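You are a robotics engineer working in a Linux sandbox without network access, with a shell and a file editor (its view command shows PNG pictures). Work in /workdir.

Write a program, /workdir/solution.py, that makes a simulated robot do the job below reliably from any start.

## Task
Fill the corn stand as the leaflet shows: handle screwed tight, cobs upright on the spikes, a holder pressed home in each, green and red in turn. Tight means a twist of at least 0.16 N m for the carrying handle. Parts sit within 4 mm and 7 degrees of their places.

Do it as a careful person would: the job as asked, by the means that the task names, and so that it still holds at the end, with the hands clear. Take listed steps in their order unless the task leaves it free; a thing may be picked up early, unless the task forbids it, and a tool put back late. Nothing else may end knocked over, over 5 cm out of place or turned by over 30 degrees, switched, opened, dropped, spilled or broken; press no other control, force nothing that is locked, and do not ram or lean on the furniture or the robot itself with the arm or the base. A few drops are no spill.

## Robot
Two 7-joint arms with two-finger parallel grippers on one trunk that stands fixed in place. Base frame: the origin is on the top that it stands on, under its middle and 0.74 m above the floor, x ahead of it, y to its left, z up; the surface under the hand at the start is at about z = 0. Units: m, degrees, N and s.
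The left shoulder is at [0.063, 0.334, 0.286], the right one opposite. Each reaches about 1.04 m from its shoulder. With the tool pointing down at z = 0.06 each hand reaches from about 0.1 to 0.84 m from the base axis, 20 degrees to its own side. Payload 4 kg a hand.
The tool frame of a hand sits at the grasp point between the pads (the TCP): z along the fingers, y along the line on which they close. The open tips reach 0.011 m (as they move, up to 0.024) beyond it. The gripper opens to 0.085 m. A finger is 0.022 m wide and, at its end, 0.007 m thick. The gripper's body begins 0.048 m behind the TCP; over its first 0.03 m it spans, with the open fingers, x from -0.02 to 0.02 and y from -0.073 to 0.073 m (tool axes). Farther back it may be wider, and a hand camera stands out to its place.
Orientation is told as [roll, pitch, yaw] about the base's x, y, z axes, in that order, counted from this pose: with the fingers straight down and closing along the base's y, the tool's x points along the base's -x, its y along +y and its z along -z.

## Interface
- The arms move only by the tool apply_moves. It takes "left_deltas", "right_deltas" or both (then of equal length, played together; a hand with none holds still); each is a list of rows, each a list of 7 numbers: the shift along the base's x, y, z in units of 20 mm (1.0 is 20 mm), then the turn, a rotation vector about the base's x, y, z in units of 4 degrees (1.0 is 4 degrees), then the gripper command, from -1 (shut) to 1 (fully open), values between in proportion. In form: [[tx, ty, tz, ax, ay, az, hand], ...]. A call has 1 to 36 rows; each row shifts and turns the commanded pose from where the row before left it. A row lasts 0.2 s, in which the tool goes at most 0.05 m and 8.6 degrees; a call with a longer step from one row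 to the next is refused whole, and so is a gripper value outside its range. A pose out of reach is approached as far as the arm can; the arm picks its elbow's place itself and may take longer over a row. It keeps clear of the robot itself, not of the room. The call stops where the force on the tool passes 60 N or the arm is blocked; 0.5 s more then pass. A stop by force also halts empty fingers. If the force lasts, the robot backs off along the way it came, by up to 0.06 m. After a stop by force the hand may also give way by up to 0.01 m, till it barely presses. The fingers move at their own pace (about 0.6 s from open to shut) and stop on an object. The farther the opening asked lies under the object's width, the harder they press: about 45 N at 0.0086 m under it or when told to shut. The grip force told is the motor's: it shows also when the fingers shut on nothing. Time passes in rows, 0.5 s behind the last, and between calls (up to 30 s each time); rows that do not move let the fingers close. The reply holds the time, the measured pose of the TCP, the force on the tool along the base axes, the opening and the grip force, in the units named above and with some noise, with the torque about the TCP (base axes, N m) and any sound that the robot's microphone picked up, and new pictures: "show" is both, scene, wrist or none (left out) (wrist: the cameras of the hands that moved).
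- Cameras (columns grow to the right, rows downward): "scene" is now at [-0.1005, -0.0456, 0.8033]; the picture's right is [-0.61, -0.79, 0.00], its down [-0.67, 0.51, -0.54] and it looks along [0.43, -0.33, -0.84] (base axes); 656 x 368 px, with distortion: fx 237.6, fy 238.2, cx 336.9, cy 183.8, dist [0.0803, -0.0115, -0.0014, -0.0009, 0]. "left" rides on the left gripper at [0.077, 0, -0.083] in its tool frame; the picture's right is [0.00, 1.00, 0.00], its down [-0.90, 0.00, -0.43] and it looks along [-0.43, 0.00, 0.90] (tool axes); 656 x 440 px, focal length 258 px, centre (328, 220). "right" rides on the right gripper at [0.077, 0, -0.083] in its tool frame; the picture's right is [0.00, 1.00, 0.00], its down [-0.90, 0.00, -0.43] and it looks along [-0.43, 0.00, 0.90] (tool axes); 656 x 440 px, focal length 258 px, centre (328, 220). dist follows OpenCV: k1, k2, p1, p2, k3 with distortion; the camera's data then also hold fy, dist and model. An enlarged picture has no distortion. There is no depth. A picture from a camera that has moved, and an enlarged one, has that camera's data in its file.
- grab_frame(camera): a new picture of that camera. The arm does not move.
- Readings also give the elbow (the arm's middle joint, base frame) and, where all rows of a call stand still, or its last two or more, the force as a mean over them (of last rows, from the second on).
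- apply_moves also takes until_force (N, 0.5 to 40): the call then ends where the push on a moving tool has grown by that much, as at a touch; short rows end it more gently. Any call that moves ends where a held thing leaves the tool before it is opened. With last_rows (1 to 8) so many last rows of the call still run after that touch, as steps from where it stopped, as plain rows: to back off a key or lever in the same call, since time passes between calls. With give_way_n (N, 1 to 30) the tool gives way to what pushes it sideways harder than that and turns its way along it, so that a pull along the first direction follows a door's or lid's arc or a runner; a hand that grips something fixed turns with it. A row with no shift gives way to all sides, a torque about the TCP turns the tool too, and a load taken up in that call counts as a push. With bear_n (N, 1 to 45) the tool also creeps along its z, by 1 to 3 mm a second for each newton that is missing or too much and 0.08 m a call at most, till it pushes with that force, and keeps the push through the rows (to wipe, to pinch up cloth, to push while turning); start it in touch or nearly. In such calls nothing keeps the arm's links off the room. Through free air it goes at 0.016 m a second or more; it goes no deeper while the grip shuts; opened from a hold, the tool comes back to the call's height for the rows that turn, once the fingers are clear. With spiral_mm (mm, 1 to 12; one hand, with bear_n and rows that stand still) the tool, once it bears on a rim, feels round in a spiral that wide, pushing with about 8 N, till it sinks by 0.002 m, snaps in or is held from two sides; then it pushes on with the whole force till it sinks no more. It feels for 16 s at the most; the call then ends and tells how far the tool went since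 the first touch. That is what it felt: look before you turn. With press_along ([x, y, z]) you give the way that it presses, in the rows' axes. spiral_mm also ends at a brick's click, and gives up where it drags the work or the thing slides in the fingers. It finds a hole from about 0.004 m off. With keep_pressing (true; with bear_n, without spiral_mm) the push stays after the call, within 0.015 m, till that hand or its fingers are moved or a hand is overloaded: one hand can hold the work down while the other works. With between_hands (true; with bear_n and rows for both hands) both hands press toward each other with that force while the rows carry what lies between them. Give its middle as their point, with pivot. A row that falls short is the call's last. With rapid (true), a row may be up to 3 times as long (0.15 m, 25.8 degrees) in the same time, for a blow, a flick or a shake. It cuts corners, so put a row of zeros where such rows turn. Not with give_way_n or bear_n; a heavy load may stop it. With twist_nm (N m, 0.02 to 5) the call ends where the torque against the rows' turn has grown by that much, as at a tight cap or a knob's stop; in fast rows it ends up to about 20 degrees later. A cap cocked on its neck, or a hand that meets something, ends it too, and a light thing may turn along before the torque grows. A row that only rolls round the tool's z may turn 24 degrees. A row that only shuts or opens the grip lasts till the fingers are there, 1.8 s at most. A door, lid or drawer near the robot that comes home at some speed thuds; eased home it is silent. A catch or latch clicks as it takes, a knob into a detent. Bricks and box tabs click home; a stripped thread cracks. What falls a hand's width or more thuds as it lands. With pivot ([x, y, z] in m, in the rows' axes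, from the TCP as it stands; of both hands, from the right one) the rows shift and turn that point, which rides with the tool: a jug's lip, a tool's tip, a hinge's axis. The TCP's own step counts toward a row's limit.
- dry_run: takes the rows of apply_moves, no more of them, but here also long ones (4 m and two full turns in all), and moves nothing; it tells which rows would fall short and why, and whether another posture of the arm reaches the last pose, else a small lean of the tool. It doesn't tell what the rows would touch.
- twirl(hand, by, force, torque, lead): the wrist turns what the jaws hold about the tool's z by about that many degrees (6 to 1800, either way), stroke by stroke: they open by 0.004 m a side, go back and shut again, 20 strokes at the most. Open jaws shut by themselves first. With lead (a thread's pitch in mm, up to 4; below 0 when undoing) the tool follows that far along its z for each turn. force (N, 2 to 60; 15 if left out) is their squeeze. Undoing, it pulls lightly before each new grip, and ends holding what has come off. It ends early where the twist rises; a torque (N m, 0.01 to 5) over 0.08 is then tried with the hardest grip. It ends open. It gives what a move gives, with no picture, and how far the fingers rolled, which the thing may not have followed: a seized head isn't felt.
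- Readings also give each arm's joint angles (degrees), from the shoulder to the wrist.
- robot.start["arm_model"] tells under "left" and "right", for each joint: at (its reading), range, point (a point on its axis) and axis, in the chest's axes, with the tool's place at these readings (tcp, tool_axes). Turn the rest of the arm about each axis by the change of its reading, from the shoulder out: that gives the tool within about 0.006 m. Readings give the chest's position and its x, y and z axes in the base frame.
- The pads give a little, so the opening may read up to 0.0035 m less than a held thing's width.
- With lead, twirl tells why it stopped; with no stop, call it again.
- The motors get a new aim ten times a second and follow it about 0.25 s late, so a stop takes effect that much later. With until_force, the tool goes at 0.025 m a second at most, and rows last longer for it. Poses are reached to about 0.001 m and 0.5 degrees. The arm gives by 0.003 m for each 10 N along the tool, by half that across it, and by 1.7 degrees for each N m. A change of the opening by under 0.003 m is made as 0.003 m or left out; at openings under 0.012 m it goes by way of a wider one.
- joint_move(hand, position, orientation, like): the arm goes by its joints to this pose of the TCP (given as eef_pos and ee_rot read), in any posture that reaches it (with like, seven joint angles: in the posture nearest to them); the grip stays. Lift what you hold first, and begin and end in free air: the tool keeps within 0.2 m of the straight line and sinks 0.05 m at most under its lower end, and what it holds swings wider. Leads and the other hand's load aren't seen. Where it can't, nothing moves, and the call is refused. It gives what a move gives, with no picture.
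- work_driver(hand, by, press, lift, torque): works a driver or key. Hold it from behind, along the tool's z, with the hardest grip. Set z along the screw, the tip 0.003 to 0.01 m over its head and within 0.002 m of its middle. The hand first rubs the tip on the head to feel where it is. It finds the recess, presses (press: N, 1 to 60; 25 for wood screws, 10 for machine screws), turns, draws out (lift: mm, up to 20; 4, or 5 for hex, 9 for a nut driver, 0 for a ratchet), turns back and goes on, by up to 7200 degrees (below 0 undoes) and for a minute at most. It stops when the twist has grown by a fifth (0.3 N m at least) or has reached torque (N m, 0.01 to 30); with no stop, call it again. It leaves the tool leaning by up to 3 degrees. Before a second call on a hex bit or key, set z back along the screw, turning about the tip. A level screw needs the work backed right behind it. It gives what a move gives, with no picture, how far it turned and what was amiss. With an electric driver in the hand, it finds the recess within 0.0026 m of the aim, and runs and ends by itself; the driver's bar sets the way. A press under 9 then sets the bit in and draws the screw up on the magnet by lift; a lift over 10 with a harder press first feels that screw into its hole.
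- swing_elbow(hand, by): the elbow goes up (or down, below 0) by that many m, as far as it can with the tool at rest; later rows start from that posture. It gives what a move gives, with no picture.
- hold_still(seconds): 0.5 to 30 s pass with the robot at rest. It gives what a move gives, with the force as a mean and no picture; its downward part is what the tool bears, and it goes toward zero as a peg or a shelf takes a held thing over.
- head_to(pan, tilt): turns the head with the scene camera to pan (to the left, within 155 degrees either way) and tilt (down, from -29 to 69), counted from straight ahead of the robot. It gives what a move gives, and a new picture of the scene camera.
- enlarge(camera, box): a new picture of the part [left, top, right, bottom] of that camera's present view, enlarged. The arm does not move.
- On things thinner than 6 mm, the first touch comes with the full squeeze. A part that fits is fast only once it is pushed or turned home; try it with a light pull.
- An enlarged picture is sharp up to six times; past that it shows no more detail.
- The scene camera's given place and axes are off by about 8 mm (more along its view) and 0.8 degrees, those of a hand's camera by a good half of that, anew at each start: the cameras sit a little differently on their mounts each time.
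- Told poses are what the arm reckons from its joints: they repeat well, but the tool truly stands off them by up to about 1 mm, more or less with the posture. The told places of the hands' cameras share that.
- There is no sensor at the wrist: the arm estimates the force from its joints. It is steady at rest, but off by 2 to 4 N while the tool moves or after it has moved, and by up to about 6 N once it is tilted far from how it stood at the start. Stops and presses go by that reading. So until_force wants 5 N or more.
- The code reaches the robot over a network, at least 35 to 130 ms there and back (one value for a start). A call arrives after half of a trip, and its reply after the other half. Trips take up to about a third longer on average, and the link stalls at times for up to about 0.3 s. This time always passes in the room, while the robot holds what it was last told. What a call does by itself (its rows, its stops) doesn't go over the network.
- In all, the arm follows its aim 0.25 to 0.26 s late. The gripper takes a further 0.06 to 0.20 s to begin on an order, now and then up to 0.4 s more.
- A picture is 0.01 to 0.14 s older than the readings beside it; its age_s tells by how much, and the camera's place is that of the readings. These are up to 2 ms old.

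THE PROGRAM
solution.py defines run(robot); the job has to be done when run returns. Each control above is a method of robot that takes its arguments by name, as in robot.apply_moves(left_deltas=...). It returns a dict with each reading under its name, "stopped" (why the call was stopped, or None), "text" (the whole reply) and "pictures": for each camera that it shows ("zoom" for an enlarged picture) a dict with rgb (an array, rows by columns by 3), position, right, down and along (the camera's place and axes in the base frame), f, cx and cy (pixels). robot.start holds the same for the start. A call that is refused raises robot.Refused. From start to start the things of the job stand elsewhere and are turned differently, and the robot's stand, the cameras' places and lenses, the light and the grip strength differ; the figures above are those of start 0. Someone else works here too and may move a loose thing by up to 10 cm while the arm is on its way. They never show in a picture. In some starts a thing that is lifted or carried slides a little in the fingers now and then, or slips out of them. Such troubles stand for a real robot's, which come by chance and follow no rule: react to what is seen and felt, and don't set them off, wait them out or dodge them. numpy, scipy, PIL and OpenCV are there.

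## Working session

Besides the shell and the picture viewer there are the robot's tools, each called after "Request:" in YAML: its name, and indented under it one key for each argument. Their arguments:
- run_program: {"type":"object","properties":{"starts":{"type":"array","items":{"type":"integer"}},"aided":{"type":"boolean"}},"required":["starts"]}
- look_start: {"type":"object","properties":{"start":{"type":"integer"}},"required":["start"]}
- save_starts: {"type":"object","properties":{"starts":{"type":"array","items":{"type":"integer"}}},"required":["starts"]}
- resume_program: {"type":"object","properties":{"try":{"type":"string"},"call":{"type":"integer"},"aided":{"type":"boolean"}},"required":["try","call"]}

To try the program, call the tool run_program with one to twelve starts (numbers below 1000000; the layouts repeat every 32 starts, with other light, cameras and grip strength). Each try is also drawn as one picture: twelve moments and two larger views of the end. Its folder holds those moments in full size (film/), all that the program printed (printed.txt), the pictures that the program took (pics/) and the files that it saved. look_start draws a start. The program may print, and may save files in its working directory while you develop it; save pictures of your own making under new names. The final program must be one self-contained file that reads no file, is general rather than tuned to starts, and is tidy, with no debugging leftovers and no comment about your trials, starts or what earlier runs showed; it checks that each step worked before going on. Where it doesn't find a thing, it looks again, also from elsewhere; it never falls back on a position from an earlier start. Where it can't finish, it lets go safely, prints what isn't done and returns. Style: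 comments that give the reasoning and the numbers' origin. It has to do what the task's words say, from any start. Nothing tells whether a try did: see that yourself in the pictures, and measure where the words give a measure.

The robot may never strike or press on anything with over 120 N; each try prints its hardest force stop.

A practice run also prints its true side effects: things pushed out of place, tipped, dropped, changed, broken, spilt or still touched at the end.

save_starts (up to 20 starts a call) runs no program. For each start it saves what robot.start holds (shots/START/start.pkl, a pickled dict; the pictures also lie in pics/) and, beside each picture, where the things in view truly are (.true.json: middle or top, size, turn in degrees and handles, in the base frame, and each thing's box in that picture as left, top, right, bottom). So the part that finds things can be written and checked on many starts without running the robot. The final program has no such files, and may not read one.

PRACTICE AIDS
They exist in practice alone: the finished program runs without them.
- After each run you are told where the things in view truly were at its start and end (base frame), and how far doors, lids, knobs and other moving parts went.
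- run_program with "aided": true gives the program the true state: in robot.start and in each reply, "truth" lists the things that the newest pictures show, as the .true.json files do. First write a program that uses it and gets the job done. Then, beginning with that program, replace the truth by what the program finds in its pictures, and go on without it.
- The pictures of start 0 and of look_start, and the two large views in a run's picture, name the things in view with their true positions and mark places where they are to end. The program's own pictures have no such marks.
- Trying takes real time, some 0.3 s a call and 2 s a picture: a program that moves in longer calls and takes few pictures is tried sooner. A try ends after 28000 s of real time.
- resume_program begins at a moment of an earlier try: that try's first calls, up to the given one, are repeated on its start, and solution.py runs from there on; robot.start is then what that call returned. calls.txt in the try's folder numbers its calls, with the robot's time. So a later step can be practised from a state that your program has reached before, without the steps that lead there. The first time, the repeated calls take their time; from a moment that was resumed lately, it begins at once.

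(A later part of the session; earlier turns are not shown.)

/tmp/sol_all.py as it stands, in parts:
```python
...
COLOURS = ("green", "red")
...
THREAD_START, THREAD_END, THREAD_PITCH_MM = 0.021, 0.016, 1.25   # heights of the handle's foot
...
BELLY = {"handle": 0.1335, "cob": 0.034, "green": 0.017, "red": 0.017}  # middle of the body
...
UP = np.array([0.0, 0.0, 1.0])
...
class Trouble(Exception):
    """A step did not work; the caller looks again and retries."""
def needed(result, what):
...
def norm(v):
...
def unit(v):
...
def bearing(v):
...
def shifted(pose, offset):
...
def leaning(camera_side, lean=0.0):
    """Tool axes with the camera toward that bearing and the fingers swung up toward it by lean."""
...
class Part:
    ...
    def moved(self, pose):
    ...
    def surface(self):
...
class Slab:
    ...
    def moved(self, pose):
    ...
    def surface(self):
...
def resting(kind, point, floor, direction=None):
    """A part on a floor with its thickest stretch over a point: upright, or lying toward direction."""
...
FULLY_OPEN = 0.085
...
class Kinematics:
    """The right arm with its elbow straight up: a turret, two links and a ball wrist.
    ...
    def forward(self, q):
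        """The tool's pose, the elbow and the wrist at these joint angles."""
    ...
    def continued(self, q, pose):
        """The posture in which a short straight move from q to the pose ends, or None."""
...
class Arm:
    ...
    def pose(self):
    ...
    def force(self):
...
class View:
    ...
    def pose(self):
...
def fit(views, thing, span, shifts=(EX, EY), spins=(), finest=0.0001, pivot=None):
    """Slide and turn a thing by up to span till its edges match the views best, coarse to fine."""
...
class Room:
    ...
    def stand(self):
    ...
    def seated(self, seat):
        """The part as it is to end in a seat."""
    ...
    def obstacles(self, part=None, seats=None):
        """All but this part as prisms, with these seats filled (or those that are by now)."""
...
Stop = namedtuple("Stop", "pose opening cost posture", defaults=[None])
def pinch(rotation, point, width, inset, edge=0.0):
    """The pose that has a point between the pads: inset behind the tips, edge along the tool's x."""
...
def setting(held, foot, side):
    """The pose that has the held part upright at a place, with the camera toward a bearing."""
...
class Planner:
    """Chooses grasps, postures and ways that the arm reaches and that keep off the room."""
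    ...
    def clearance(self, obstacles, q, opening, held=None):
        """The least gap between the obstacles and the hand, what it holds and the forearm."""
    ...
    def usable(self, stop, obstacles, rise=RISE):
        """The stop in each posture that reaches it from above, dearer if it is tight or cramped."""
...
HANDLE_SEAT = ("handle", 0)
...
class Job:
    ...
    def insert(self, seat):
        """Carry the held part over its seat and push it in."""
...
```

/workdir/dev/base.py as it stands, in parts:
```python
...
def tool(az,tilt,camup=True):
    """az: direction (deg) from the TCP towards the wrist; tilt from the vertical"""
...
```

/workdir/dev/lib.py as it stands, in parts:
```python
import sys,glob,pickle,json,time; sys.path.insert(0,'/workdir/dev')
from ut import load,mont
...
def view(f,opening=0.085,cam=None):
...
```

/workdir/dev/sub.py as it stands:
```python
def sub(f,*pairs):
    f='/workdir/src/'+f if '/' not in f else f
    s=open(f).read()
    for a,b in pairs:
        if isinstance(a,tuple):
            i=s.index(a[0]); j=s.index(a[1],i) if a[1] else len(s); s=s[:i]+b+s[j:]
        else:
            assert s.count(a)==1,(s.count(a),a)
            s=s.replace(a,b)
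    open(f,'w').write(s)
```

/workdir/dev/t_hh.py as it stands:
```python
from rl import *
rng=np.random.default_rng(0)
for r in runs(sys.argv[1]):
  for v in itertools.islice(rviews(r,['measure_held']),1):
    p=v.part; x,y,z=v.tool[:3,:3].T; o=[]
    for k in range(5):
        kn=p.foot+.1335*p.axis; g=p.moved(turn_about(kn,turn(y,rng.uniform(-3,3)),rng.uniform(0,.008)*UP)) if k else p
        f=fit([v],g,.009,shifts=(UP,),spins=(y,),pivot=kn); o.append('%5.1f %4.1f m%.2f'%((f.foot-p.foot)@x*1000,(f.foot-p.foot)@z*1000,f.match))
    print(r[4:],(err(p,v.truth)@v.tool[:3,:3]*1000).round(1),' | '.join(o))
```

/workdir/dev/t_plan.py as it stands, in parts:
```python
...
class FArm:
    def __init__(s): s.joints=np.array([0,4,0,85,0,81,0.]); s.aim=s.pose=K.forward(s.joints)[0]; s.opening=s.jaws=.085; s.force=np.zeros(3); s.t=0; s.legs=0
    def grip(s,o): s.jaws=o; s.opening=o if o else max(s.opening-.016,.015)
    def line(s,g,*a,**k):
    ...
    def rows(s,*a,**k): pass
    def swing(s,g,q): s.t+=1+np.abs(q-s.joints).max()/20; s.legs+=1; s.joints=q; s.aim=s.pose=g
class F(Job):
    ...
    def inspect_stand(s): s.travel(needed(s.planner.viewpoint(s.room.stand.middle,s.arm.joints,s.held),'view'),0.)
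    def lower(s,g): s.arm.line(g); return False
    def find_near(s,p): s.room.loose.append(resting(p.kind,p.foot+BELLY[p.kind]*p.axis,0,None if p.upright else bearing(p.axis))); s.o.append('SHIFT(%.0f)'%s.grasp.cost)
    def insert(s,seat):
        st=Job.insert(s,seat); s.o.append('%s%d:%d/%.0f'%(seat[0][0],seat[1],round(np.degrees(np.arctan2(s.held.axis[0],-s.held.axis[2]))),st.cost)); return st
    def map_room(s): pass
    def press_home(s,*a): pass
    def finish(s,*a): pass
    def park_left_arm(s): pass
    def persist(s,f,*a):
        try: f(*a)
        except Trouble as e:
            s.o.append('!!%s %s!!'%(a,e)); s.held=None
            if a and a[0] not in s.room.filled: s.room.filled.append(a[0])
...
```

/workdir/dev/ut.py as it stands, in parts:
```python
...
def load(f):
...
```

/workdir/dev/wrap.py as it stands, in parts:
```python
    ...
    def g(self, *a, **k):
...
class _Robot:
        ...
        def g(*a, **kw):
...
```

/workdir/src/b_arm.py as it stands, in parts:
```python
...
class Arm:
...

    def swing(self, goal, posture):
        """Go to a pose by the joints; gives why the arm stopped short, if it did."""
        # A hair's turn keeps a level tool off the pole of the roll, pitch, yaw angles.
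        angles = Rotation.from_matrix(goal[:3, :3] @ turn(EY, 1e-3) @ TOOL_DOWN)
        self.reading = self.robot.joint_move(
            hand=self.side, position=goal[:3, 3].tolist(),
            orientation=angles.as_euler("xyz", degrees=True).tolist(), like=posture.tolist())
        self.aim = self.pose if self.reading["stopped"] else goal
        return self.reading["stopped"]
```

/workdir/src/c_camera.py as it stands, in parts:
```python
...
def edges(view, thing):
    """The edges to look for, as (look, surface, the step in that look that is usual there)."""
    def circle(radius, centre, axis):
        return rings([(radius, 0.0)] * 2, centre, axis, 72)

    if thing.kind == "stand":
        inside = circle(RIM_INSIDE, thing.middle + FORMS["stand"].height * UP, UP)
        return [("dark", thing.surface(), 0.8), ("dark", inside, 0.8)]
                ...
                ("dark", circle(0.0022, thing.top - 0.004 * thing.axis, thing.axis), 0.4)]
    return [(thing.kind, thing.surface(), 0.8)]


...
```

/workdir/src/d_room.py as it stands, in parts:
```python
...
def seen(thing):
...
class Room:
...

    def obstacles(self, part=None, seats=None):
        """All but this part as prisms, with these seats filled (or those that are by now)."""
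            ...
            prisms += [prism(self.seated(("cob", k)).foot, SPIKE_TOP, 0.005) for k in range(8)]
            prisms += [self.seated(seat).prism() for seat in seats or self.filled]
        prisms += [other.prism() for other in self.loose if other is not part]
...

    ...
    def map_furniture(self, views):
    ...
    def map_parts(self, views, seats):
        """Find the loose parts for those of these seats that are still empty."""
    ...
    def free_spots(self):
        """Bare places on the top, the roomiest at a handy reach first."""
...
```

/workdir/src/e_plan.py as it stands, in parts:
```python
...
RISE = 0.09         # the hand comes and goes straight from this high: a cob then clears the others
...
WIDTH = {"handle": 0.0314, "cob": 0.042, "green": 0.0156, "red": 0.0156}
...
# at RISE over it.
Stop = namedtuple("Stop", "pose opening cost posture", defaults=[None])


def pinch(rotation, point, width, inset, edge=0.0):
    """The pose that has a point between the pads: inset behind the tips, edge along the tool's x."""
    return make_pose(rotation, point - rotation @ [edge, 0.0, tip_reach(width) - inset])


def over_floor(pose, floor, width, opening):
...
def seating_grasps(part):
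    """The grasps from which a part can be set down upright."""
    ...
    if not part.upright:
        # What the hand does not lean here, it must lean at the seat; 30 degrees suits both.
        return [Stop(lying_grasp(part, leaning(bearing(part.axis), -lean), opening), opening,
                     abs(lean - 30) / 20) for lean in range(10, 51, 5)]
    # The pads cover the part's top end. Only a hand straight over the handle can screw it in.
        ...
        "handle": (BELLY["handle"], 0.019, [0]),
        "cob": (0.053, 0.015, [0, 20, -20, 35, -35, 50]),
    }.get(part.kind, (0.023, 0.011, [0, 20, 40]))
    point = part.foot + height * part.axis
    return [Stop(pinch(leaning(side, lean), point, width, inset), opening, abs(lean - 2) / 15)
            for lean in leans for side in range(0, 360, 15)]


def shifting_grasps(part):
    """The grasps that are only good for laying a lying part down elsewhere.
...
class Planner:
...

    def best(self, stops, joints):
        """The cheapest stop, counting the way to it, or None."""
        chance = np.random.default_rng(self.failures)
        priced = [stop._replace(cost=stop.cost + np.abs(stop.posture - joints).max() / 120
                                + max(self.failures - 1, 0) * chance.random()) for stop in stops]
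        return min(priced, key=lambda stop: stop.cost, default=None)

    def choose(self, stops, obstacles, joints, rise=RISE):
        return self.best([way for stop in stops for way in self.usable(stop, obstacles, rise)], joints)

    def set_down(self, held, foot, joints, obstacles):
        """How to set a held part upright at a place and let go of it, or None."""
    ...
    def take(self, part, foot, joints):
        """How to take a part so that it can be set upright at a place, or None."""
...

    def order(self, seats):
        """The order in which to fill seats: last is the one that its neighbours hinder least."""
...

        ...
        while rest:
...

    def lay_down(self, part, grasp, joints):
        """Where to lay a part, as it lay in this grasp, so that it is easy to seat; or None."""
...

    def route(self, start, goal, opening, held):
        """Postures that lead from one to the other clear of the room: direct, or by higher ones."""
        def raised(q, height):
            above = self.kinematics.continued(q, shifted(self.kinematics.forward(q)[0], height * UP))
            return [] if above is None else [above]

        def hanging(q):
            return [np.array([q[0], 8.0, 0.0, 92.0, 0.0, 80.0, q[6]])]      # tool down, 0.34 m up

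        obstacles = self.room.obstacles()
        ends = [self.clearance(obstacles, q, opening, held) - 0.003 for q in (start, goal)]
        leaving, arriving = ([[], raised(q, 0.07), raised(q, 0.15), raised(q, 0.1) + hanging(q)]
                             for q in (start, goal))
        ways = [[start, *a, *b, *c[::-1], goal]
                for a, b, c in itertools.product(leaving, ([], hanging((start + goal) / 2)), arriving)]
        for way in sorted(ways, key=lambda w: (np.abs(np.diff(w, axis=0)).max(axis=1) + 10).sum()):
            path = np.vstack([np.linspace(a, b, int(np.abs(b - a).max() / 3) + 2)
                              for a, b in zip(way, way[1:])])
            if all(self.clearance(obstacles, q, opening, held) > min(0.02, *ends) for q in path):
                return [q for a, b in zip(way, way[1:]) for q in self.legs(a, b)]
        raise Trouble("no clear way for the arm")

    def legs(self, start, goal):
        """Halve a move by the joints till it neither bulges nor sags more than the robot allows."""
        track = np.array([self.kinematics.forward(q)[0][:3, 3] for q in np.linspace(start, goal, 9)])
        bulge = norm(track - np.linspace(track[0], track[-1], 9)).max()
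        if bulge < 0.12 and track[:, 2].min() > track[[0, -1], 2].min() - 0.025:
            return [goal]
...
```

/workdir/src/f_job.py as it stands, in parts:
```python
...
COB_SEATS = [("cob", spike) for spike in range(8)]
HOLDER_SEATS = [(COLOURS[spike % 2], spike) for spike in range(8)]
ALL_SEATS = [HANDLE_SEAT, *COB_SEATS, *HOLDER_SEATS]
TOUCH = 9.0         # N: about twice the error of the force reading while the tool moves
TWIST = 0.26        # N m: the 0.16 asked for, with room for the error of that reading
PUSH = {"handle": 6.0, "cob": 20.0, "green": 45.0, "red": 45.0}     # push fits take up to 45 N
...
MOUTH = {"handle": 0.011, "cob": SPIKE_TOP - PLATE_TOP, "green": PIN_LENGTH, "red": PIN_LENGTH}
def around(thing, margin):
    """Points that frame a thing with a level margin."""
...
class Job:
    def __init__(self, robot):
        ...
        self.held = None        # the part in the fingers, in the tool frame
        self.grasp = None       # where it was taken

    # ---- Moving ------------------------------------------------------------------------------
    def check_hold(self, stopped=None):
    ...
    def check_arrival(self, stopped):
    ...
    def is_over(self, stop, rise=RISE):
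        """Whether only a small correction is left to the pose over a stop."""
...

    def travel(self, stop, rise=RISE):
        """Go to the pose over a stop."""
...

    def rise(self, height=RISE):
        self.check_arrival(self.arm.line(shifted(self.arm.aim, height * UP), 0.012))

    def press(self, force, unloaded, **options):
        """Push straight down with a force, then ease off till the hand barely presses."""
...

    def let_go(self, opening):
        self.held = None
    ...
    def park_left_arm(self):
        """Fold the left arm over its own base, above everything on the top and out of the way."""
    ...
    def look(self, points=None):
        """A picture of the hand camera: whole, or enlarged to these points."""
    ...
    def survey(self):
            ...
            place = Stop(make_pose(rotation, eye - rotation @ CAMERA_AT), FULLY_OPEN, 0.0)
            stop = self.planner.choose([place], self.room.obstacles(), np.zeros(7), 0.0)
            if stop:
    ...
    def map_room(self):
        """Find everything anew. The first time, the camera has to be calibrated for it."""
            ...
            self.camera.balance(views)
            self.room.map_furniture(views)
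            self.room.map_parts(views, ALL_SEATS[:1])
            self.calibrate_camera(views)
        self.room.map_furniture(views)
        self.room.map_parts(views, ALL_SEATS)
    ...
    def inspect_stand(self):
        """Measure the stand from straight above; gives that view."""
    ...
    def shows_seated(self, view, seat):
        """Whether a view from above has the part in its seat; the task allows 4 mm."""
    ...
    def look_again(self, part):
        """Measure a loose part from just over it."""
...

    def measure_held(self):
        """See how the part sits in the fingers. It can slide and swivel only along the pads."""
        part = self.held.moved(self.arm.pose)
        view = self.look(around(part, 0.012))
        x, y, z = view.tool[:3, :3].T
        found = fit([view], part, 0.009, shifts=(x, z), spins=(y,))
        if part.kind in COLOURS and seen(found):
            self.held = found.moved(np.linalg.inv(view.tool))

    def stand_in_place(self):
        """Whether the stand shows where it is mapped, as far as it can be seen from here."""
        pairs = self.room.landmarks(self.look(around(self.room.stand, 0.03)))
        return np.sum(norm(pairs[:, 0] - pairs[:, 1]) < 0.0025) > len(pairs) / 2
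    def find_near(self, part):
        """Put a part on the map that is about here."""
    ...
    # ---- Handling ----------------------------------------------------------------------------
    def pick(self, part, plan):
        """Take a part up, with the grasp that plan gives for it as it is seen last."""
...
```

View /tmp/a.png

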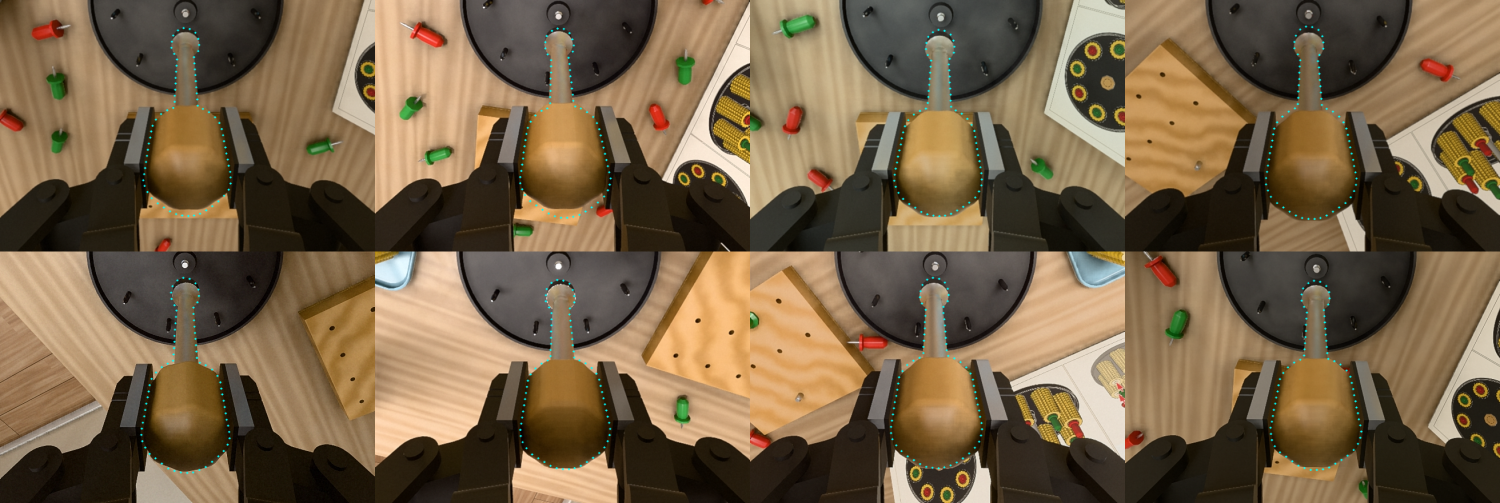

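```bash
cd /workdir/dev && cat > /tmp/t.py <<'E'
import sys; sys.path.insert(0,'/workdir/dev')
from sub import sub
sub('c_camera.py',('''    return [(thing.kind, thing.surface(), 0.8)]
''','''    if thing.kind == "handle" and norm(view.eye - thing.top) < 0.13:
        # In the fingers, the knob would outweigh the foot, whose side mirrors the plate under it.
        return [("handle", thing.surface()[1:3], 0.8), ("handle", thing.surface()[4:], 0.8)]
    return [(thing.kind, thing.surface(), 0.8)]
'''))
E
python /tmp/t.py; python t_hh.py '01[45]*'
```

```text
start34 [-0.   0.4  0. ]  -0.4  1.9 m0.74 |  -0.3  2.0 m0.74 |  -0.4  2.0 m0.74 |  -0.1  1.9 m0.73 |  -0.0  2.0 m0.74
start39 [-1.3  1.1  0.4]   0.7  2.6 m0.73 |   0.6  2.6 m0.73 |   0.7  2.6 m0.73 |   0.7  2.6 m0.73 |   0.6  2.5 m0.73
start32 [0.7 0.4 0.3]  -0.7 -0.9 m0.74 |  -0.5 -0.9 m0.73 |  -0.6 -0.8 m0.74 |  -0.6 -0.8 m0.74 |  -0.6 -0.9 m0.73
start34 [ 0.8 -0.3  0.1]  -0.6 -1.1 m0.71 |  -0.6 -1.2 m0.71 |  -0.3 -1.6 m0.71 |  -0.8 -1.2 m0.71 |  -0.7 -1.2 m0.71
start37 [ 0.4 -0.4 -0.4]   0.7  0.4 m0.69 |   1.6 -0.8 m0.70 |   1.7 -1.0 m0.69 |   1.7 -0.9 m0.70 |   1.0  0.4 m0.68
start39 [ 0.4 -0.6 -0. ]   1.1 -0.8 m0.76 |   1.4 -0.7 m0.76 |   1.1 -0.8 m0.75 |   1.1 -0.6 m0.76 |   1.0 -0.6 m0.76
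start40 [0.3 0.4 0.1]   0.0 -1.1 m0.76 |  -0.2 -1.0 m0.77 |  -0.1 -0.8 m0.75 |  -0.3 -0.8 m0.76 |  -0.2 -0.8 m0.76
start62 [-0.6 -0.4 -0.5]  -0.0 -0.0 m0.75 |   0.1  0.0 m0.76 |  -0.0 -0.0 m0.75 |   0.2 -0.1 m0.75 |   0.1  0.1 m0.76
```

```bash
cd /workdir/dev && cat > /tmp/t.py <<'E'
import sys; sys.path.insert(0,'/workdir/dev')
from t_plan import *
_r=Planner.route
def route(s,a,b,op,held):
    try: return _r(s,a,b,op,held)
    except Trouble:
        ob=s.room.obstacles()
        print(' FAIL',a.round().astype(int),b.round().astype(int),K.forward(a)[0][:3,3].round(2),K.forward(b)[0][:3,3].round(2),held and held.kind,'ends',[round(s.clearance(ob,q,op,held),3) for q in (a,b)],'hang',[round(s.clearance(ob,np.array([q[0], 8.0, 0.0, 92.0, 0.0, 80.0, q[6]]),op,held),3) for q in (a,b)]); raise
Planner.route=route
Pool(2).map(one,[0,5,6,8],1)
E
time python /tmp/t.py
```

```text
 FAIL [-21  26   0 125 -65  29 -60] [ -21   38    0  127 -142  -79   10] [ 0.49 -0.35  0.12] [ 0.11 -0.55  0.19] green ends [np.float64(0.031), np.float64(0.031)] hang [np.float64(0.031), np.float64(0.031)]
 FAIL [-45  37   0  92  -8  59 -39] [  -6   57    0  126 -134  -85   -2] [ 0.41 -0.63  0.12] [ 0.16 -0.57  0.19] red ends [np.float64(0.031), np.float64(0.031)] hang [np.float64(0.031), np.float64(0.031)]
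 FAIL [15 47  0 79 25 74 44] [ -27   39    0  124 -119  -75   17] [ 0.55 -0.33  0.12] [ 0.16 -0.67  0.19] red ends [np.float64(0.018), np.float64(0.031)] hang [np.float64(0.031), np.float64(0.031)]
5 cpu 32 t 299 SHIFT(1) c2:-35/1 c3:0/1 c1:0/1 c4:-20/0 c0:-20/0 c5:-20/0 c7:-35/0 SHIFT(3) c6:-20/2 r3:67/0 g4:67/0 !!(('green', 2),) no clear way for the arm!! r5:87/2 !!(('red', 1),) no clear way for the arm!! g6:72/1 SHIFT(5) !!(('red', 7),) no clear way for the arm!! g0:87/3
 FAIL [-17 -17   0 129  -3  58  19] [   8   21    0  137 -163  -51   -8] [ 0.28 -0.38  0.26] [ 0.19 -0.38  0.12] None ends [np.float64(0.031), np.float64(0.018)] hang [np.float64(0.031), np.float64(0.031)]
 FAIL [-85  30   0 118 -65  22 -78] [-86  38   0 127 139 -78 -11] [ 0.2  -0.81  0.12] [ 0.27 -0.45  0.19] red ends [np.float64(0.031), np.float64(0.031)] hang [np.float64(0.031), np.float64(0.031)]
 FAIL [-65  42   0  91  33  61  54] [-68  39   0 122 124 -77 -17] [ 0.13 -0.82  0.12] [ 0.38 -0.45  0.19] red ends [np.float64(0.031), np.float64(0.031)] hang [np.float64(0.031), np.float64(0.031)]
 FAIL [-67  44   0  77 -12  60 -81] [  40   62    0   92 -138 -107   17] [ 0.33 -0.82  0.12] [ 0.4  -0.31  0.19] red ends [np.float64(0.013), np.float64(0.031)] hang [np.float64(0.031), np.float64(0.031)]
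0 cpu 36 t 275 !!() no clear way for the arm!! c4:-35/1 c3:-20/0 c5:0/1 c0:-20/2 g4:67/0 SHIFT(0) r3:67/0 SHIFT(0) !!(('red', 5),) no clear way for the arm!! SHIFT(1) !!(('red', 7),) no clear way for the arm!! g6:67/0 g0:62/0 SHIFT(7) !!(('red', 1),) no clear way for the arm!! !!(('green', 2),) found no grasp!!
6 cpu 36 t 331 SHIFT(0) c3:0/1 c0:-20/0 c7:-20/0 c6:-20/2 r3:67/0 g2:67/0 g4:87/1 SHIFT(0) g6:67/1 r5:67/0 SHIFT(1) r7:67/0 !!(('green', 0),) found no grasp!! SHIFT(0) r1:67/0
 FAIL [ -54   36    0  104 -135  -44 -114] [-99  38   0 128 151 -79  -7] [ 0.22 -0.8   0.12] [ 0.19 -0.44  0.19] red ends [np.float64(0.031), np.float64(0.031)] hang [np.float64(0.031), np.float64(0.031)]
 FAIL [ -54   36    0  104 -135  -44 -114] [-54  38   0  90   0  52 -19] [ 0.22 -0.8   0.12] [ 0.36 -0.74  0.11] None ends [np.float64(0.031), np.float64(0.031)] hang [np.float64(0.031), np.float64(0.031)]
 FAIL [-117   23    0  133  -63   33  -47] [-57  42   0 114 141 -85 -16] [ 0.04 -0.69  0.12] [ 0.33 -0.39  0.19] green ends [np.float64(0.031), np.float64(0.031)] hang [np.float64(0.031), np.float64(0.031)]
 FAIL [-83  40   0  86  -4  63 -17] [ -53   63    0   89  151 -112  -13] [ 0.13 -0.8   0.12] [ 0.32 -0.45  0.19] red ends [np.float64(0.012), np.float64(0.031)] hang [np.float64(0.031), np.float64(0.031)]
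8 cpu 37 t 318 h0:0/1 SHIFT(0) SHIFT(8) c6:-20/0 c5:-20/2 SHIFT(1) !!(('cob', 4),) found no grasp!! c3:35/1 c2:-20/0 c1:0/1 c7:-20/0 c0:-20/2 r3:62/1 g4:67/1 !!(('red', 5),) no clear way for the arm!! !!(('red', 1),) no clear way for the arm!! g2:20/0 !!(('green', 0),) no clear way for the arm!! SHIFT(4) !!(('red', 7),) no clear way for the arm!! g6:52/0
real	1m13.882s
user	2m21.509s
sys	0m0.168s
```

```bash
cd /workdir/dev && cat > /tmp/t.py <<'E'
import sys; sys.path.insert(0,'/workdir/dev')
from t_plan import *
print(K.low,K.high,K.shoulder,K.upper,K.fore,K.hand)
for k in range(32):
    T=json.load(open(glob.glob(f'/workdir/shots/{k}/pics/*scene.true.json')[0]))
    T=T if isinstance(T,list) else T.get('things',T)
    st=[t for t in T if t['name']=='corn stand']
    S=pickle.load(open(f'/workdir/shots/{k}/start.pkl','rb')); sh=Kinematics(S).shoulder
    if st: c=np.array(st[0].get('centre',st[0].get('middle'))); print(k,c[:2],'d %.3f'%norm((c-sh)[:2]),end=' | ')
print()
for k in (8,12,0):
    R=D[k]; P=Planner(K,R); print(k,R.stand.middle,bearing(R.stand.pose[:3,0]),R.shoulder)
    R.filled=[HANDLE_SEAT]; R.loose=[p for p in R.loose if p.kind!='handle']; ob=R.obstacles(); foot=R.seated(('cob',4)).foot; print(' d',norm((foot-K.shoulder)[:2]))
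    for lean in range(-50,81,10):
        cob=resting('cob',foot,foot[2]); g=pinch(leaning(0,lean),cob.foot+.053*UP,.042,.015); held=cob.moved(np.linalg.inv(g)); o=[]
        for side in range(0,360,10):
            st=Stop(setting(held,foot,side),.052,0)
            u=list(P.usable(st,ob))
            if u: o.append('%d:%.1f'%(side,min(x.cost for x in u)))
        print('  ',lean,' '.join(o))
E
time python /tmp/t.py
```

```text
[-165. -121. -175.   20. -165. -112. -165.] [165. 121. 175. 142. 165. 112. 165.] [ 0.0601 -0.3301  0.2857] 0.42084963 0.31438957 0.30950146
0 [ 0.338 -0.382] d 0.283 | 1 [ 0.31 -0.57] d 0.346 | 2 [ 0.31 -0.37] d 0.253 | 3 [ 0.31 -0.57] d 0.347 | 4 [ 0.308 -0.366] d 0.251 | 5 [ 0.09  -0.634] d 0.306 | 6 [ 0.31 -0.57] d 0.347 | 7 [ 0.31 -0.57] d 0.347 | 8 [ 0.26 -0.37] d 0.204 | 9 [ 0.31 -0.57] d 0.347 | 10 [ 0.205 -0.58 ] d 0.289 | 11 [ 0.31 -0.57] d 0.347 | 12 [ 0.282 -0.373] d 0.226 | 13 [ 0.308 -0.568] d 0.344 | 14 [ 0.31 -0.57] d 0.347 | 15 [ 0.31 -0.37] d 0.253 | 16 [ 0.31 -0.37] d 0.253 | 17 [ 0.31 -0.37] d 0.253 | 18 [ 0.31 -0.37] d 0.253 | 19 [ 0.31 -0.37] d 0.253 | 20 [ 0.31 -0.37] d 0.253 | 21 [ 0.31 -0.57] d 0.347 | 22 [ 0.31 -0.37] d 0.253 | 23 [ 0.31 -0.37] d 0.253 | 24 [ 0.273 -0.368] d 0.216 | 25 [ 0.363 -0.569] d 0.386 | 26 [ 0.31 -0.37] d 0.253 | 27 [ 0.328 -0.585] d 0.370 | 28 [ 0.31 -0.57] d 0.347 | 29 [ 0.285 -0.377] d 0.230 | 30 [ 0.31 -0.37] d 0.253 | 31 [ 0.253 -0.382] d 0.200 | 
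8 [ 0.2583 -0.3707  0.    ] 0.0 [ 0.06  -0.33   0.286]
 d 0.12691028083932385
   -50 250:2.6 260:0.4 270:1.7
   -40 270:4.6
   -30 
   -20 
   -10 
   0 
   10 
   20 
   30 
   40 90:4.6
   50 70:2.6 80:0.4 90:2.2
   60 70:0.9 80:0.4 90:0.8
   70 70:0.4 80:0.4 90:0.6 100:4.8 260:4.1
   80 60:4.8 70:0.5 80:0.7
12 [ 0.283 -0.369  0.   ] 0.0 [ 0.06  -0.33   0.286]
 d 0.15003073018551902
   -50 250:0.7 260:0.3 270:1.6
   -40 260:0.9 270:4.5
   -30 
   -20 
   -10 
   0 
   10 
   20 
   30 
   40 80:0.9 90:4.5
   50 70:0.7 80:0.3 90:1.9
   60 60:0.7 70:0.2 80:0.0 90:0.5 270:0.9
   70 50:4.1 60:0.3 70:0.0 80:0.0 90:0.3 100:4.5 260:3.9 270:0.3 280:4.2
   80 50:3.5 60:0.7 70:0.2 80:0.2 90:3.1 100:3.4 280:3.7
0 [ 0.338 -0.381  0.   ] 0.0 [ 0.06  -0.33   0.286]
 d 0.20627850106106546
   -50 90:2.3 240:0.7 250:0.2 260:0.0 270:1.6
   -40 250:0.7 260:0.3 270:3.9
   -30 260:2.2
   -20 
   -10 30:2.0 320:2.1 330:1.8
   0 
   10 
   20 
   30 80:2.2
   40 70:0.7 80:0.3 90:3.9
   50 60:0.7 70:0.2 80:0.0 90:1.6 270:2.3
   60 50:0.9 60:0.3 70:0.0 80:0.0 90:0.2 270:0.5 280:0.8
   70 50:0.6 60:0.0 70:0.0 80:0.0 90:0.0 100:4.0 260:3.9 270:0.7 280:0.5
   80 40:0.9 50:0.3 60:0.7
real	0m2.258s
user	0m2.237s
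sys	0m0.144s
```

```bash
cd /workdir/dev && cat > /tmp/t.py <<'E'
import sys; sys.path.insert(0,'/workdir/dev')
from sub import sub
sub('e_plan.py',
('''        # What the hand does not lean here, it must lean at the seat; 30 degrees suits both.
''','''        # What the hand does not lean here, it must lean at the seat; a third here suits both.
'''),
('abs(lean - 30) / 20) for lean in range(10, 51, 5)]','abs(lean - 33) / 12) for lean in range(10, 51, 5)]'),
('[0, 20, -20, 35, -35, 50]','[0, 20, -20, 35, 50, 65]'),
('abs(lean - 2) / 15)','abs(lean - 5) / 20)'),
(('    def best(self','    def choose('),'''    def best(self, stops, joints):
        """The cheapest stop, counting the way to it, or None."""
        def price(stop):
            return (stop.cost + np.abs(stop.posture - joints).max() / 120
                    + max(self.failures - 1, 0) * chance.random())

        chance = np.random.default_rng(self.failures)
        return min(stops, key=price, default=None)

'''),
(('    def order(self','    def lay_down('),'''    def difficulty(self, seat, filled=None):
        """What it costs to fill a seat among the filled ones, with a part that lies quite free."""
        part = resting(seat[0], np.zeros(3), 0.0, 0.0 if seat[0] in COLOURS else None)
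        obstacles, least = self.room.obstacles(None, filled), np.inf
        for cost, pose in sorted({g.cost: g.pose for g in seating_grasps(part)}.items()):
            if cost < least:
                stop = self.set_down(part.moved(np.linalg.inv(pose)), self.room.seated(seat).foot,
                                     HANGING, obstacles)
                least = min(least, cost + cost_of(stop))
        return least

    def order(self, seats):
        """The order in which to fill seats: last is the one that its neighbours hinder least."""
        rest, order = list(seats), []
        while rest:
            order.insert(0, min(rest, key=lambda seat: self.difficulty(
                seat, [other for other in rest if other != seat] + self.room.filled)))
            rest.remove(order[0])
        return order

    def awkwardness(self, part, filled=None):
        """The cost of the best grasp from which a part could be seated."""
        return cost_of(self.choose(seating_grasps(part), self.room.obstacles(part, filled), HANGING))

    def shifting(self, part, joints, filled=None):
        """How to take a lying part in any way at all, or None."""
        return self.choose(shifting_grasps(part), self.room.obstacles(part, filled), joints)

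    def hems_in(self, seat, part):
        """Whether filling a seat would make it hard to get at a lying part."""
        def effort(filled):
            direct = self.awkwardness(part, filled)
            if direct < DETOUR:
                return direct
            return min(direct, DETOUR + cost_of(self.shifting(part, HANGING, filled)))

        if part.upright or norm(part.middle - self.room.seated(seat).foot) > 0.2:
            return False
        later = effort(self.room.filled + [seat])
        return later > 2 * DETOUR and later > effort(self.room.filled) + 0.5

'''),
(('    def route(self','    def legs('),'''    def route(self, start, goal, opening, held):
        """Postures that lead from one to the other clear of the room: direct, or by higher ones."""
        def raised(q, height):
            above = self.kinematics.continued(q, shifted(self.kinematics.forward(q)[0], height * UP))
            return [] if above is None else [above]

        def high(q):
            # With the forearm level, the wrist is so high that it can bend over the other way.
            return [np.array([q[0], *HANGING[1:6], q[6]])], [np.array([q[0], 0, 0, 90, *q[4:]])]

        @lru_cache(maxsize=None)
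        def clear(a, b):
            path = np.linspace(a, b, int(np.abs(np.subtract(b, a)).max() / 3) + 2)
            return all(self.clearance(obstacles, q, opening, held) > berth for q in path)

        obstacles = self.room.obstacles()
        berth = min(0.02, *(self.clearance(obstacles, q, opening, held) - 0.003 for q in (start, goal)))
        leaving, arriving = ([[], raised(q, 0.07), raised(q, 0.15)]
                             + [raised(q, 0.1) + top for top in high(q)] for q in (start, goal))
        ways = [np.array([start, *a, *b, *c[::-1], goal]) for a, b, c
                in itertools.product(leaving, ([], *high((start + goal) / 2)), arriving)]
        for way in sorted(ways, key=lambda w: (np.abs(np.diff(w, axis=0)).max(axis=1) + 10).sum()):
            if all(clear(tuple(a), tuple(b)) for a, b in zip(way, way[1:])):
                return [q for a, b in zip(way, way[1:]) for q in self.legs(a, b)]
        raise Trouble("no clear way for the arm")

'''),
('''Stop = namedtuple("Stop", "pose opening cost posture", defaults=[None])
''','''Stop = namedtuple("Stop", "pose opening cost posture", defaults=[None])
DETOUR = 2.0        # putting a part down on the way costs as much as a gap of 4 mm round the hand
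HANGING = np.array([0.0, 8.0, 0.0, 92.0, 0.0, 80.0, 0.0])       # the tool down, 0.34 m up


def cost_of(stop):
    return stop.cost if stop else np.inf
'''),
)
sub('d_room.py',('''    def obstacles(self, part=None, seats=None):''','''    def obstacles(self, part=None, filled=None):'''),('for seat in seats or self.filled]','for seat in filled or self.filled]'))
sub('f_job.py',
('self.room.obstacles(), np.zeros(7), 0.0)','self.room.obstacles(), HANGING, 0.0)'),
(('    def travel(self','    def rise('),'''    def swing(self, goal, posture):
        try:
            self.check_arrival(self.arm.swing(goal, posture))
        except self.robot.Refused:
            # Where the robot finds no way by itself, the planned one is followed in short lines.
            count = int(np.abs(posture - self.arm.joints).max() / 12) + 2
            way = np.linspace(self.arm.joints, posture, count)[1:-1]
            for pose in [self.kinematics.forward(q)[0] for q in way] + [goal]:
                self.check_arrival(self.arm.line(pose))

    def travel(self, stop, rise=RISE):
        """Go to the pose over a stop."""
        goal = shifted(stop.pose, rise * UP)
        if self.is_over(stop, rise):
            return self.check_arrival(self.arm.line(goal))
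        way = self.planner.route(self.arm.joints, stop.posture, self.arm.opening, self.held)
        for q in way[:-1]:
            self.swing(self.kinematics.forward(q)[0], q)
        self.swing(goal, stop.posture)

    def lower(self, goal):
        """Go down to a pose, slowly at the end; gives how far over it a touch ended the move."""
        stops = 0
        for pose, step in ((shifted(goal, 0.02 * UP), 0.005), (goal, 0.002)):
            # The force reading can jump in free air, so a touch has to stop the hand twice.
            while pose[2, 3] < self.arm.aim[2, 3] and stops < 2:
                stopped = self.arm.line(pose, step, until_force=TOUCH)
                self.check_hold(stopped)
                stops += bool(stopped)
        return self.arm.pose[2, 3] - goal[2, 3]

'''),
(('    def measure_held(self','    def stand_in_place'),'''    def measure_held(self):
        """See how the part sits in the fingers. It can slide and swivel only along the pads."""
        part = self.held.moved(self.arm.pose)
        view = self.look(around(part, 0.012))
        x, y, z = view.tool[:3, :3].T
        found = fit([view], part, 0.009, shifts=(z,) if part.kind == "handle" else (x, z),
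                    spins=(y,), pivot=part.foot + BELLY[part.kind] * part.axis)
        # Unless it has slid, where it was gripped tells its place better than this one view does.
        if seen(found) and norm(found.nose - part.nose) > 0.002:
            self.held = found.moved(np.linalg.inv(view.tool))

'''),
(('    def pick(self',None),'''    def take_hold(self, grasp):
        self.arm.jaws = grasp.opening
        self.travel(grasp)
        if self.lower(grasp.pose) > 0.002:
            raise Trouble("the hand met something on its way down")
        self.arm.grip(0.0)

    def pick(self, part, plan):
        """Take a part up, with the grasp that plan gives for it as it is seen last."""
        grasp = needed(plan(part), "grasp")
        for _ in range(3):
            self.arm.grip(grasp.opening)
            self.travel(grasp)
            part = self.look_again(part)
            grasp = needed(plan(part), "grasp")
            if self.is_over(grasp):
                break
        self.take_hold(grasp)
        # The pads have centred the part and turned it square to them.
        held, flat = part.moved(np.linalg.inv(self.arm.pose)), np.array([1, 0, 1])
        self.held = replace(held, foot=held.foot * flat, axis=unit(held.axis * flat))
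        self.grasp = grasp
        self.room.loose.remove(part)
        self.check_hold()
        self.rise()
        return part

    def put_down(self, stop):
        self.travel(stop)
        self.lower(stop.pose)
        self.let_go(stop.opening)

    def shift(self, part):
        """Put a part on a free spot: upright if it can stand there, else lying. Gives it anew."""
        def plan_upright(part):
            return self.planner.take(part, spot, self.arm.joints)

        spot = needed(self.room.free_spots(), "free spot")[0]
        if part.kind not in COLOURS and (part.upright or plan_upright(part)):
            self.pick(part, plan_upright)
            stop = self.planner.set_down(self.held, spot, self.arm.joints, self.room.obstacles())
        else:
            part = self.pick(part, lambda part: self.planner.shifting(part, self.arm.joints))
            stop = self.planner.lay_down(part, self.grasp, self.arm.joints)
        self.put_down(needed(stop, "free spot"))
        return self.find_near(part.moved(stop.pose @ np.linalg.inv(self.grasp.pose)))

    def fetch(self, seat):
        """Take up the handiest part for a seat, by way of a free spot where that is safer."""
        def plan(part):
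            if part.upright or kind != "handle":
                return self.planner.take(part, self.room.seated(seat).foot, self.arm.joints)

        def detour(part):
            if part.upright:
                return DETOUR + self.planner.awkwardness(part)
            return DETOUR + cost_of(self.planner.shifting(part, self.arm.joints))

        kind, least = seat[0], self.planner.difficulty(seat)
        parts = needed([part for part in self.room.loose if part.kind == kind], kind + " part")
        direct = {part: cost_of(plan(part)) for part in parts}
        part = min(parts, key=direct.get)
        if direct[part] > least + DETOUR:
            other = min(parts, key=detour)
            if direct[part] > least + detour(other):
                part = self.shift(other)
        self.pick(part, plan)
        if abs(self.arm.opening - WIDTH[kind]) > 0.004:
            raise Trouble(f"the {kind} part sits askew in the fingers")

    def insert(self, seat):
        """Carry the held part over its seat and lower it into the mouth; gives the hand's stop."""
        def go_over():
            stop = self.planner.set_down(self.held, self.room.seated(seat).foot, self.arm.joints,
                                         self.room.obstacles())
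            self.travel(needed(stop, "way into the seat"))
            return stop

        kind = seat[0]
        for attempt in range(3):
            stop = go_over()
            if attempt or not self.stand_in_place():
                self.inspect_stand()
                stop = go_over()
            if kind != "cob":       # a cob's bore takes the spike even if the cob has slid
                self.measure_held()
                stop = go_over()
            if self.lower(stop.pose) < MOUTH[kind] - 0.003:
                self.held = None
                return stop
            self.rise(stop.pose[2, 3] + RISE - self.arm.aim[2, 3])
        raise Trouble(f"the {kind} part doesn't go into its seat")

    def screw_tight(self):
        """Turn the handle till the twist is there. Its thread is about four turns long."""
        for _ in range(5):
            self.arm.reading = self.robot.twirl(hand="right", by=720, force=30, torque=TWIST,
                                                lead=THREAD_PITCH_MM)
            self.arm.aim, self.arm.jaws = self.arm.pose, self.arm.opening
            if "torque asked" in self.arm.reading["text"]:
                return
        raise Trouble("the handle doesn't get tight")

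    # ---- The steps ---------------------------------------------------------------------------
    def fill(self, seat):
        """Bring a part of the right kind into a seat, make it fast, and see that it is there."""
        kind = seat[0]
        if seat in self.room.filled:
            # An attempt that was broken off has left the part there, but maybe not fast.
            self.room.filled.remove(seat)
            stop = self.planner.choose(seating_grasps(self.room.seated(seat)),
                                       self.room.obstacles(), self.arm.joints)
            self.arm.grip(needed(stop, "grasp").opening)
            self.take_hold(stop)
        else:
            for part in list(self.room.loose):
                if self.planner.hems_in(seat, part):
                    self.shift(part)
            self.fetch(seat)
            stop = self.insert(seat)
        self.press(PUSH[kind])
        if kind == "handle":
            self.screw_tight()
        self.let_go(stop.opening)
        if not self.review(seat):
            raise Trouble(f"the {kind} part doesn't show in its seat")

    def review(self, seat):
        """Look whether a seat is filled, and map it so. Till that is known, the arm keeps off it."""
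        self.room.filled = [other for other in self.room.filled if other != seat] + [seat]
        if not self.shows_seated(self.inspect_stand(), seat):
            self.room.filled.remove(seat)
        return seat in self.room.filled

    def back_off(self):
        """Get the hand clear and empty; what it still holds goes back where it was taken."""
        if not self.held:
            self.arm.grip(max(self.arm.jaws, min(self.arm.opening + 0.008, FULLY_OPEN)))
        self.arm.line(shifted(self.arm.aim, np.clip(0.3 - self.arm.aim[2, 3], 0, RISE) * UP), 0.012)
        if self.held and self.arm.opening > 0.008:
            self.put_down(self.grasp)
        self.held = None

    def persist(self, seat=None):
        """Map the room or fill a seat; after any trouble, back off, look anew and try again."""
        for self.planner.failures in range(8):
            try:
                if self.planner.failures:
                    self.back_off()
                    if seat:
                        self.review(seat)
                if self.planner.failures or not seat:
                    self.map_room()
                return seat and self.fill(seat)
            except (Trouble, self.robot.Refused) as trouble:
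                print("Trouble:", trouble)
        raise Trouble("giving up")

    def work(self):
        self.park_left_arm()
        self.persist()
        for seats in ([HANDLE_SEAT], COB_SEATS, HOLDER_SEATS):
            for seat in self.planner.order(seats):
                self.persist(seat)


def run(robot):
    job = Job(robot)
    try:
        job.work()
        print("Done.")
    except Trouble as trouble:
        print("Not done:", trouble, [seat for seat in ALL_SEATS if seat not in job.room.filled])
'''),
(('    def press(self','    def let_go'),'''    def press(self, force):
        """Push straight down with a force, then ease off till the hand barely presses."""
        still = np.zeros(3)
        self.arm.rows(still, still, 8, bear_n=force, press_along=[0, 0, -1])
        for _ in range(5):
            load = self.arm.force[2] - self.unloaded
            if load < 6:
                break
            # The arm gives by 0.15 to 0.3 mm for each newton, so this never turns into a pull.
            self.arm.rows(0.00015 * load * UP, still, 2)
        self.arm.aim = self.arm.pose

'''),
('''        stops = 0
''','''        stops, self.unloaded = 0, self.arm.force[2]
'''),
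('''        self.grasp = None       # where it was taken
''','''        self.grasp = None       # where it was taken
        self.unloaded = 0.0     # what the upward force read in free air before the last descent
'''),
('''        self.room.map_furniture(views)
        self.room.map_parts(views, ALL_SEATS)
''','''        self.room.map_furniture(views)
        self.room.map_parts(views, ALL_SEATS)
        self.inspect_stand()
'''),
)
sub('/workdir/dev/t_plan.py',
("s.arm.line(g); return False","s.arm.line(g); return 0"),
("s.o.append('SHIFT(%.0f)'%s.grasp.cost)","s.o.append('SHIFT%s(%.0f)'%(p.kind[0],s.grasp.cost)); return s.room.loose[-1]"),
("s.opening=o if o else max(s.opening-.016,.015)","s.opening=o if o else max(s.opening-.016,.0156)"),
("st=Job.insert(s,seat); s.o.append('%s%d:%d/%.0f'%(seat[0][0],seat[1],round(np.degrees(np.arctan2(s.held.axis[0],-s.held.axis[2]))),st.cost))","h=s.held; st=Job.insert(s,seat); s.o.append('%s%d:%d/%.0f%s'%(seat[0][0],seat[1],round(np.degrees(np.arctan2(h.axis[0],-h.axis[2]))),s.grasp.cost,'F'*int(st.posture[5]<0)))"),
("    def press_home(s,*a): pass","    def press(s,*a): pass"),
("""    def persist(s,f,*a):
        try: f(*a)""","""    def persist(s,*a):
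        try: a and s.fill(*a)"""))
E
python /tmp/t.py; time python t_plan.py
```

```text
0 cpu 54 t 370 SHIFTg(2) c4:50/2F c3:20/1 c5:0/1 c2:0/1 c1:0/1 c0:0/1 c7:-20/3 g2:62/1F g4:62/1F SHIFTr(0) !!(('red', 5),) no clear way for the arm!! SHIFTr(0) r7:62/1F g6:62/1F g0:67/1F SHIFTr(1) r1:62/1F SHIFTr(7) r3:62/1F
1 cpu 66 t 314 c3:0/1 c6:-20/1 c1:-20/1 c0:-20/1 SHIFTc(2) c7:20/3F r5:62/1F SHIFTr(0) r3:62/1F g0:62/1 SHIFTr(4) r7:62/1F g4:62/1F g6:67/1 SHIFTg(0) g2:62/1F !!(('red', 1),) found no red part!!
2 cpu 48 t 369 SHIFTr(7) c4:50/2F c3:20/2 c5:-20/1 c2:0/1 c6:0/1 c1:0/1 c0:0/1 c7:-20/3 g2:62/1F g4:62/1F r5:62/1F r3:62/1F g0:62/1F g6:67/1F r7:67/1F SHIFTr(0) r1:62/1F
3 cpu 55 t 321 c3:0/1 c5:0/1 c6:0/1 c1:-20/1 c0:-20/2 c7:-20/4 r3:62/1F r7:67/2F g6:62/1F SHIFTg(0) g0:67/1F r1:77/2F g2:87/2F SHIFTr(0) r5:62/1F
4 cpu 56 t 329 c4:50/2F c3:20/2 c5:-20/1 c2:0/1 c6:0/1 c7:-20/3 r3:62/1F !!(('green', 4),) no clear way for the arm!! r5:67/1F SHIFTg(0) !!(('green', 0),) no clear way for the arm!! SHIFTg(0) g2:62/1F SHIFTr(0) r1:62/1F SHIFTg(0) g6:62/1F
5 cpu 64 t 459 c2:50/2F c3:20/1 c1:20/1F c0:-20/1 c7:-20/1 c6:-20/2 c4:35/3 SHIFTc(2) c5:20/3 g0:62/1F r1:62/1F g2:67/1F SHIFTr(0) r7:62/1F SHIFTg(0) !!(('green', 6),) no clear way for the arm!! SHIFTr(1) r3:67/1F SHIFTr(5) r5:62/1F SHIFTg(0) g4:62/1F
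6 cpu 64 t 311 c3:0/1 c5:20/1 c6:0/1 c1:-20/2 c0:-20/2 c7:-20/4 r7:62/1 SHIFTg(0) g6:62/1 SHIFTg(1) g0:62/1F r1:62/1F SHIFTr(0) r5:62/1F g2:87/2F SHIFTr(1) r3:62/1F !!(('green', 4),) found no grasp!!
8 cpu 50 t 350 h0:0/1 c4:50/3F c3:35/2F c5:-20/2 c6:-20/1 c2:-20/1 c1:0/1 c7:-20/1 c0:-20/4 g4:62/1F r3:62/1F g2:20/2F g0:57/2F SHIFTr(0) !!(('red', 1),) no clear way for the arm!! SHIFTr(8) !!(('red', 7),) no clear way for the arm!! SHIFTg(1) !!(('green', 6),) no clear way for the arm!! SHIFTr(4) !!(('red', 5),) no clear way for the arm!!
7 cpu 99 t 354 c3:0/1 c1:-20/1 c0:-20/1 c7:-20/3 g4:62/1F SHIFTr(0) r7:62/1F g6:67/1 SHIFTg(0) g0:62/1F SHIFTr(1) !!(('red', 3),) no clear way for the arm!! SHIFTr(2) r1:62/1F SHIFTr(2) r5:62/1F SHIFTg(0) g2:67/1F
9 cpu 73 t 345 c3:0/1 c1:-20/1 c0:-20/1 c7:-20/3 g2:62/1F r1:67/1F g0:62/1F r7:67/1F SHIFTr(0) r5:62/1F g6:67/1F SHIFTr(8) r3:67/1F SHIFTg(0) g4:62/1F
11 cpu 69 t 346 c3:0/1 SHIFTg(0) c6:0/1 c2:0/1 c1:-20/1 c0:-20/2 c7:-20/3 g4:62/1F g6:67/1F r3:62/1F SHIFTg(1) g2:62/1F r5:62/1F SHIFTr(0) r7:62/1F SHIFTg(4) g0:62/1F SHIFTr(0) r1:62/1F
12 cpu 48 t 370 h0:0/1 c4:50/3F c3:35/2F c5:20/2 c2:-20/1 c6:0/1 c1:0/1 c7:20/3 g0:67/1F g4:77/2F g2:77/2F r3:62/1F r1:72/2F SHIFTr(0) r7:62/1F SHIFTg(0) !!(('green', 6),) no clear way for the arm!! SHIFTr(1) !!(('red', 5),) no clear way for the arm!!
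13 cpu 57 t 314 c3:0/1 c1:-20/1 c0:-20/1 c7:-20/3 r7:62/1F g2:62/1F r3:77/2F SHIFTr(0) r5:62/1F g4:62/1F g0:67/1F SHIFTr(0) r1:62/1F SHIFTg(0) g6:62/1
14 cpu 38 t 229 c3:0/1 c5:-20/1 c6:57/1 c2:20/1 !!(('cob', 1),) found no grasp!! !!(('cob', 0),) found no grasp!! !!(('cob', 7),) found no grasp!! r7:62/1 g0:62/1 g6:67/1F SHIFTg(0) g4:62/1F r3:67/1F r1:72/1F !!(('green', 2),) found no green part!! !!(('red', 5),) found no red part!!
15 cpu 48 t 228 c4:50/2F c3:20/2 c5:-20/1 c2:0/1 c6:0/1 c0:0/1 c7:-20/3 r7:72/1F g0:62/1F !!(('red', 1),) found no grasp!! g2:77/2F SHIFTg(0) !!(('green', 6),) no clear way for the arm!! SHIFTg(9) !!(('green', 4),) no clear way for the arm!! !!(('red', 5),) found no grasp!! !!(('red', 3),) found no grasp!!
17 cpu 62 t 379 c4:50/2F c3:20/2 c5:-20/1 c2:0/1 c6:0/1 c0:0/1 c7:-20/3 !!(('red', 5),) no clear way for the arm!! g4:62/1F g2:62/1F g6:72/1F r7:62/1F SHIFTg(9) g0:62/1F SHIFTr(0) r1:62/1F r3:87/2F
19 cpu 67 t 350 c4:50/2F c3:20/1 c5:-20/1 c2:0/1 c6:0/1 c1:0/1 c0:0/1 SHIFTr(6) c7:-20/3 g4:67/1F g2:72/1F r7:62/1F SHIFTg(0) !!(('green', 6),) no clear way for the arm!! !!(('red', 5),) no clear way for the arm!! r3:67/1F SHIFTg(2) g0:62/1F SHIFTr(0) r1:62/1F
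30 cpu 50 t 327 c4:50/2F c3:20/2 SHIFTr(2) c5:20/1 c2:0/1 c6:0/1 c7:-20/3 g2:62/1F !!(('green', 4),) no clear way for the arm!! g6:77/2F SHIFTg(1) g0:62/1F r1:62/1F r3:62/1F !!(('red', 5),) found no grasp!!
real	9m3.928s
user	17m38.108s
sys	0m0.412s
```

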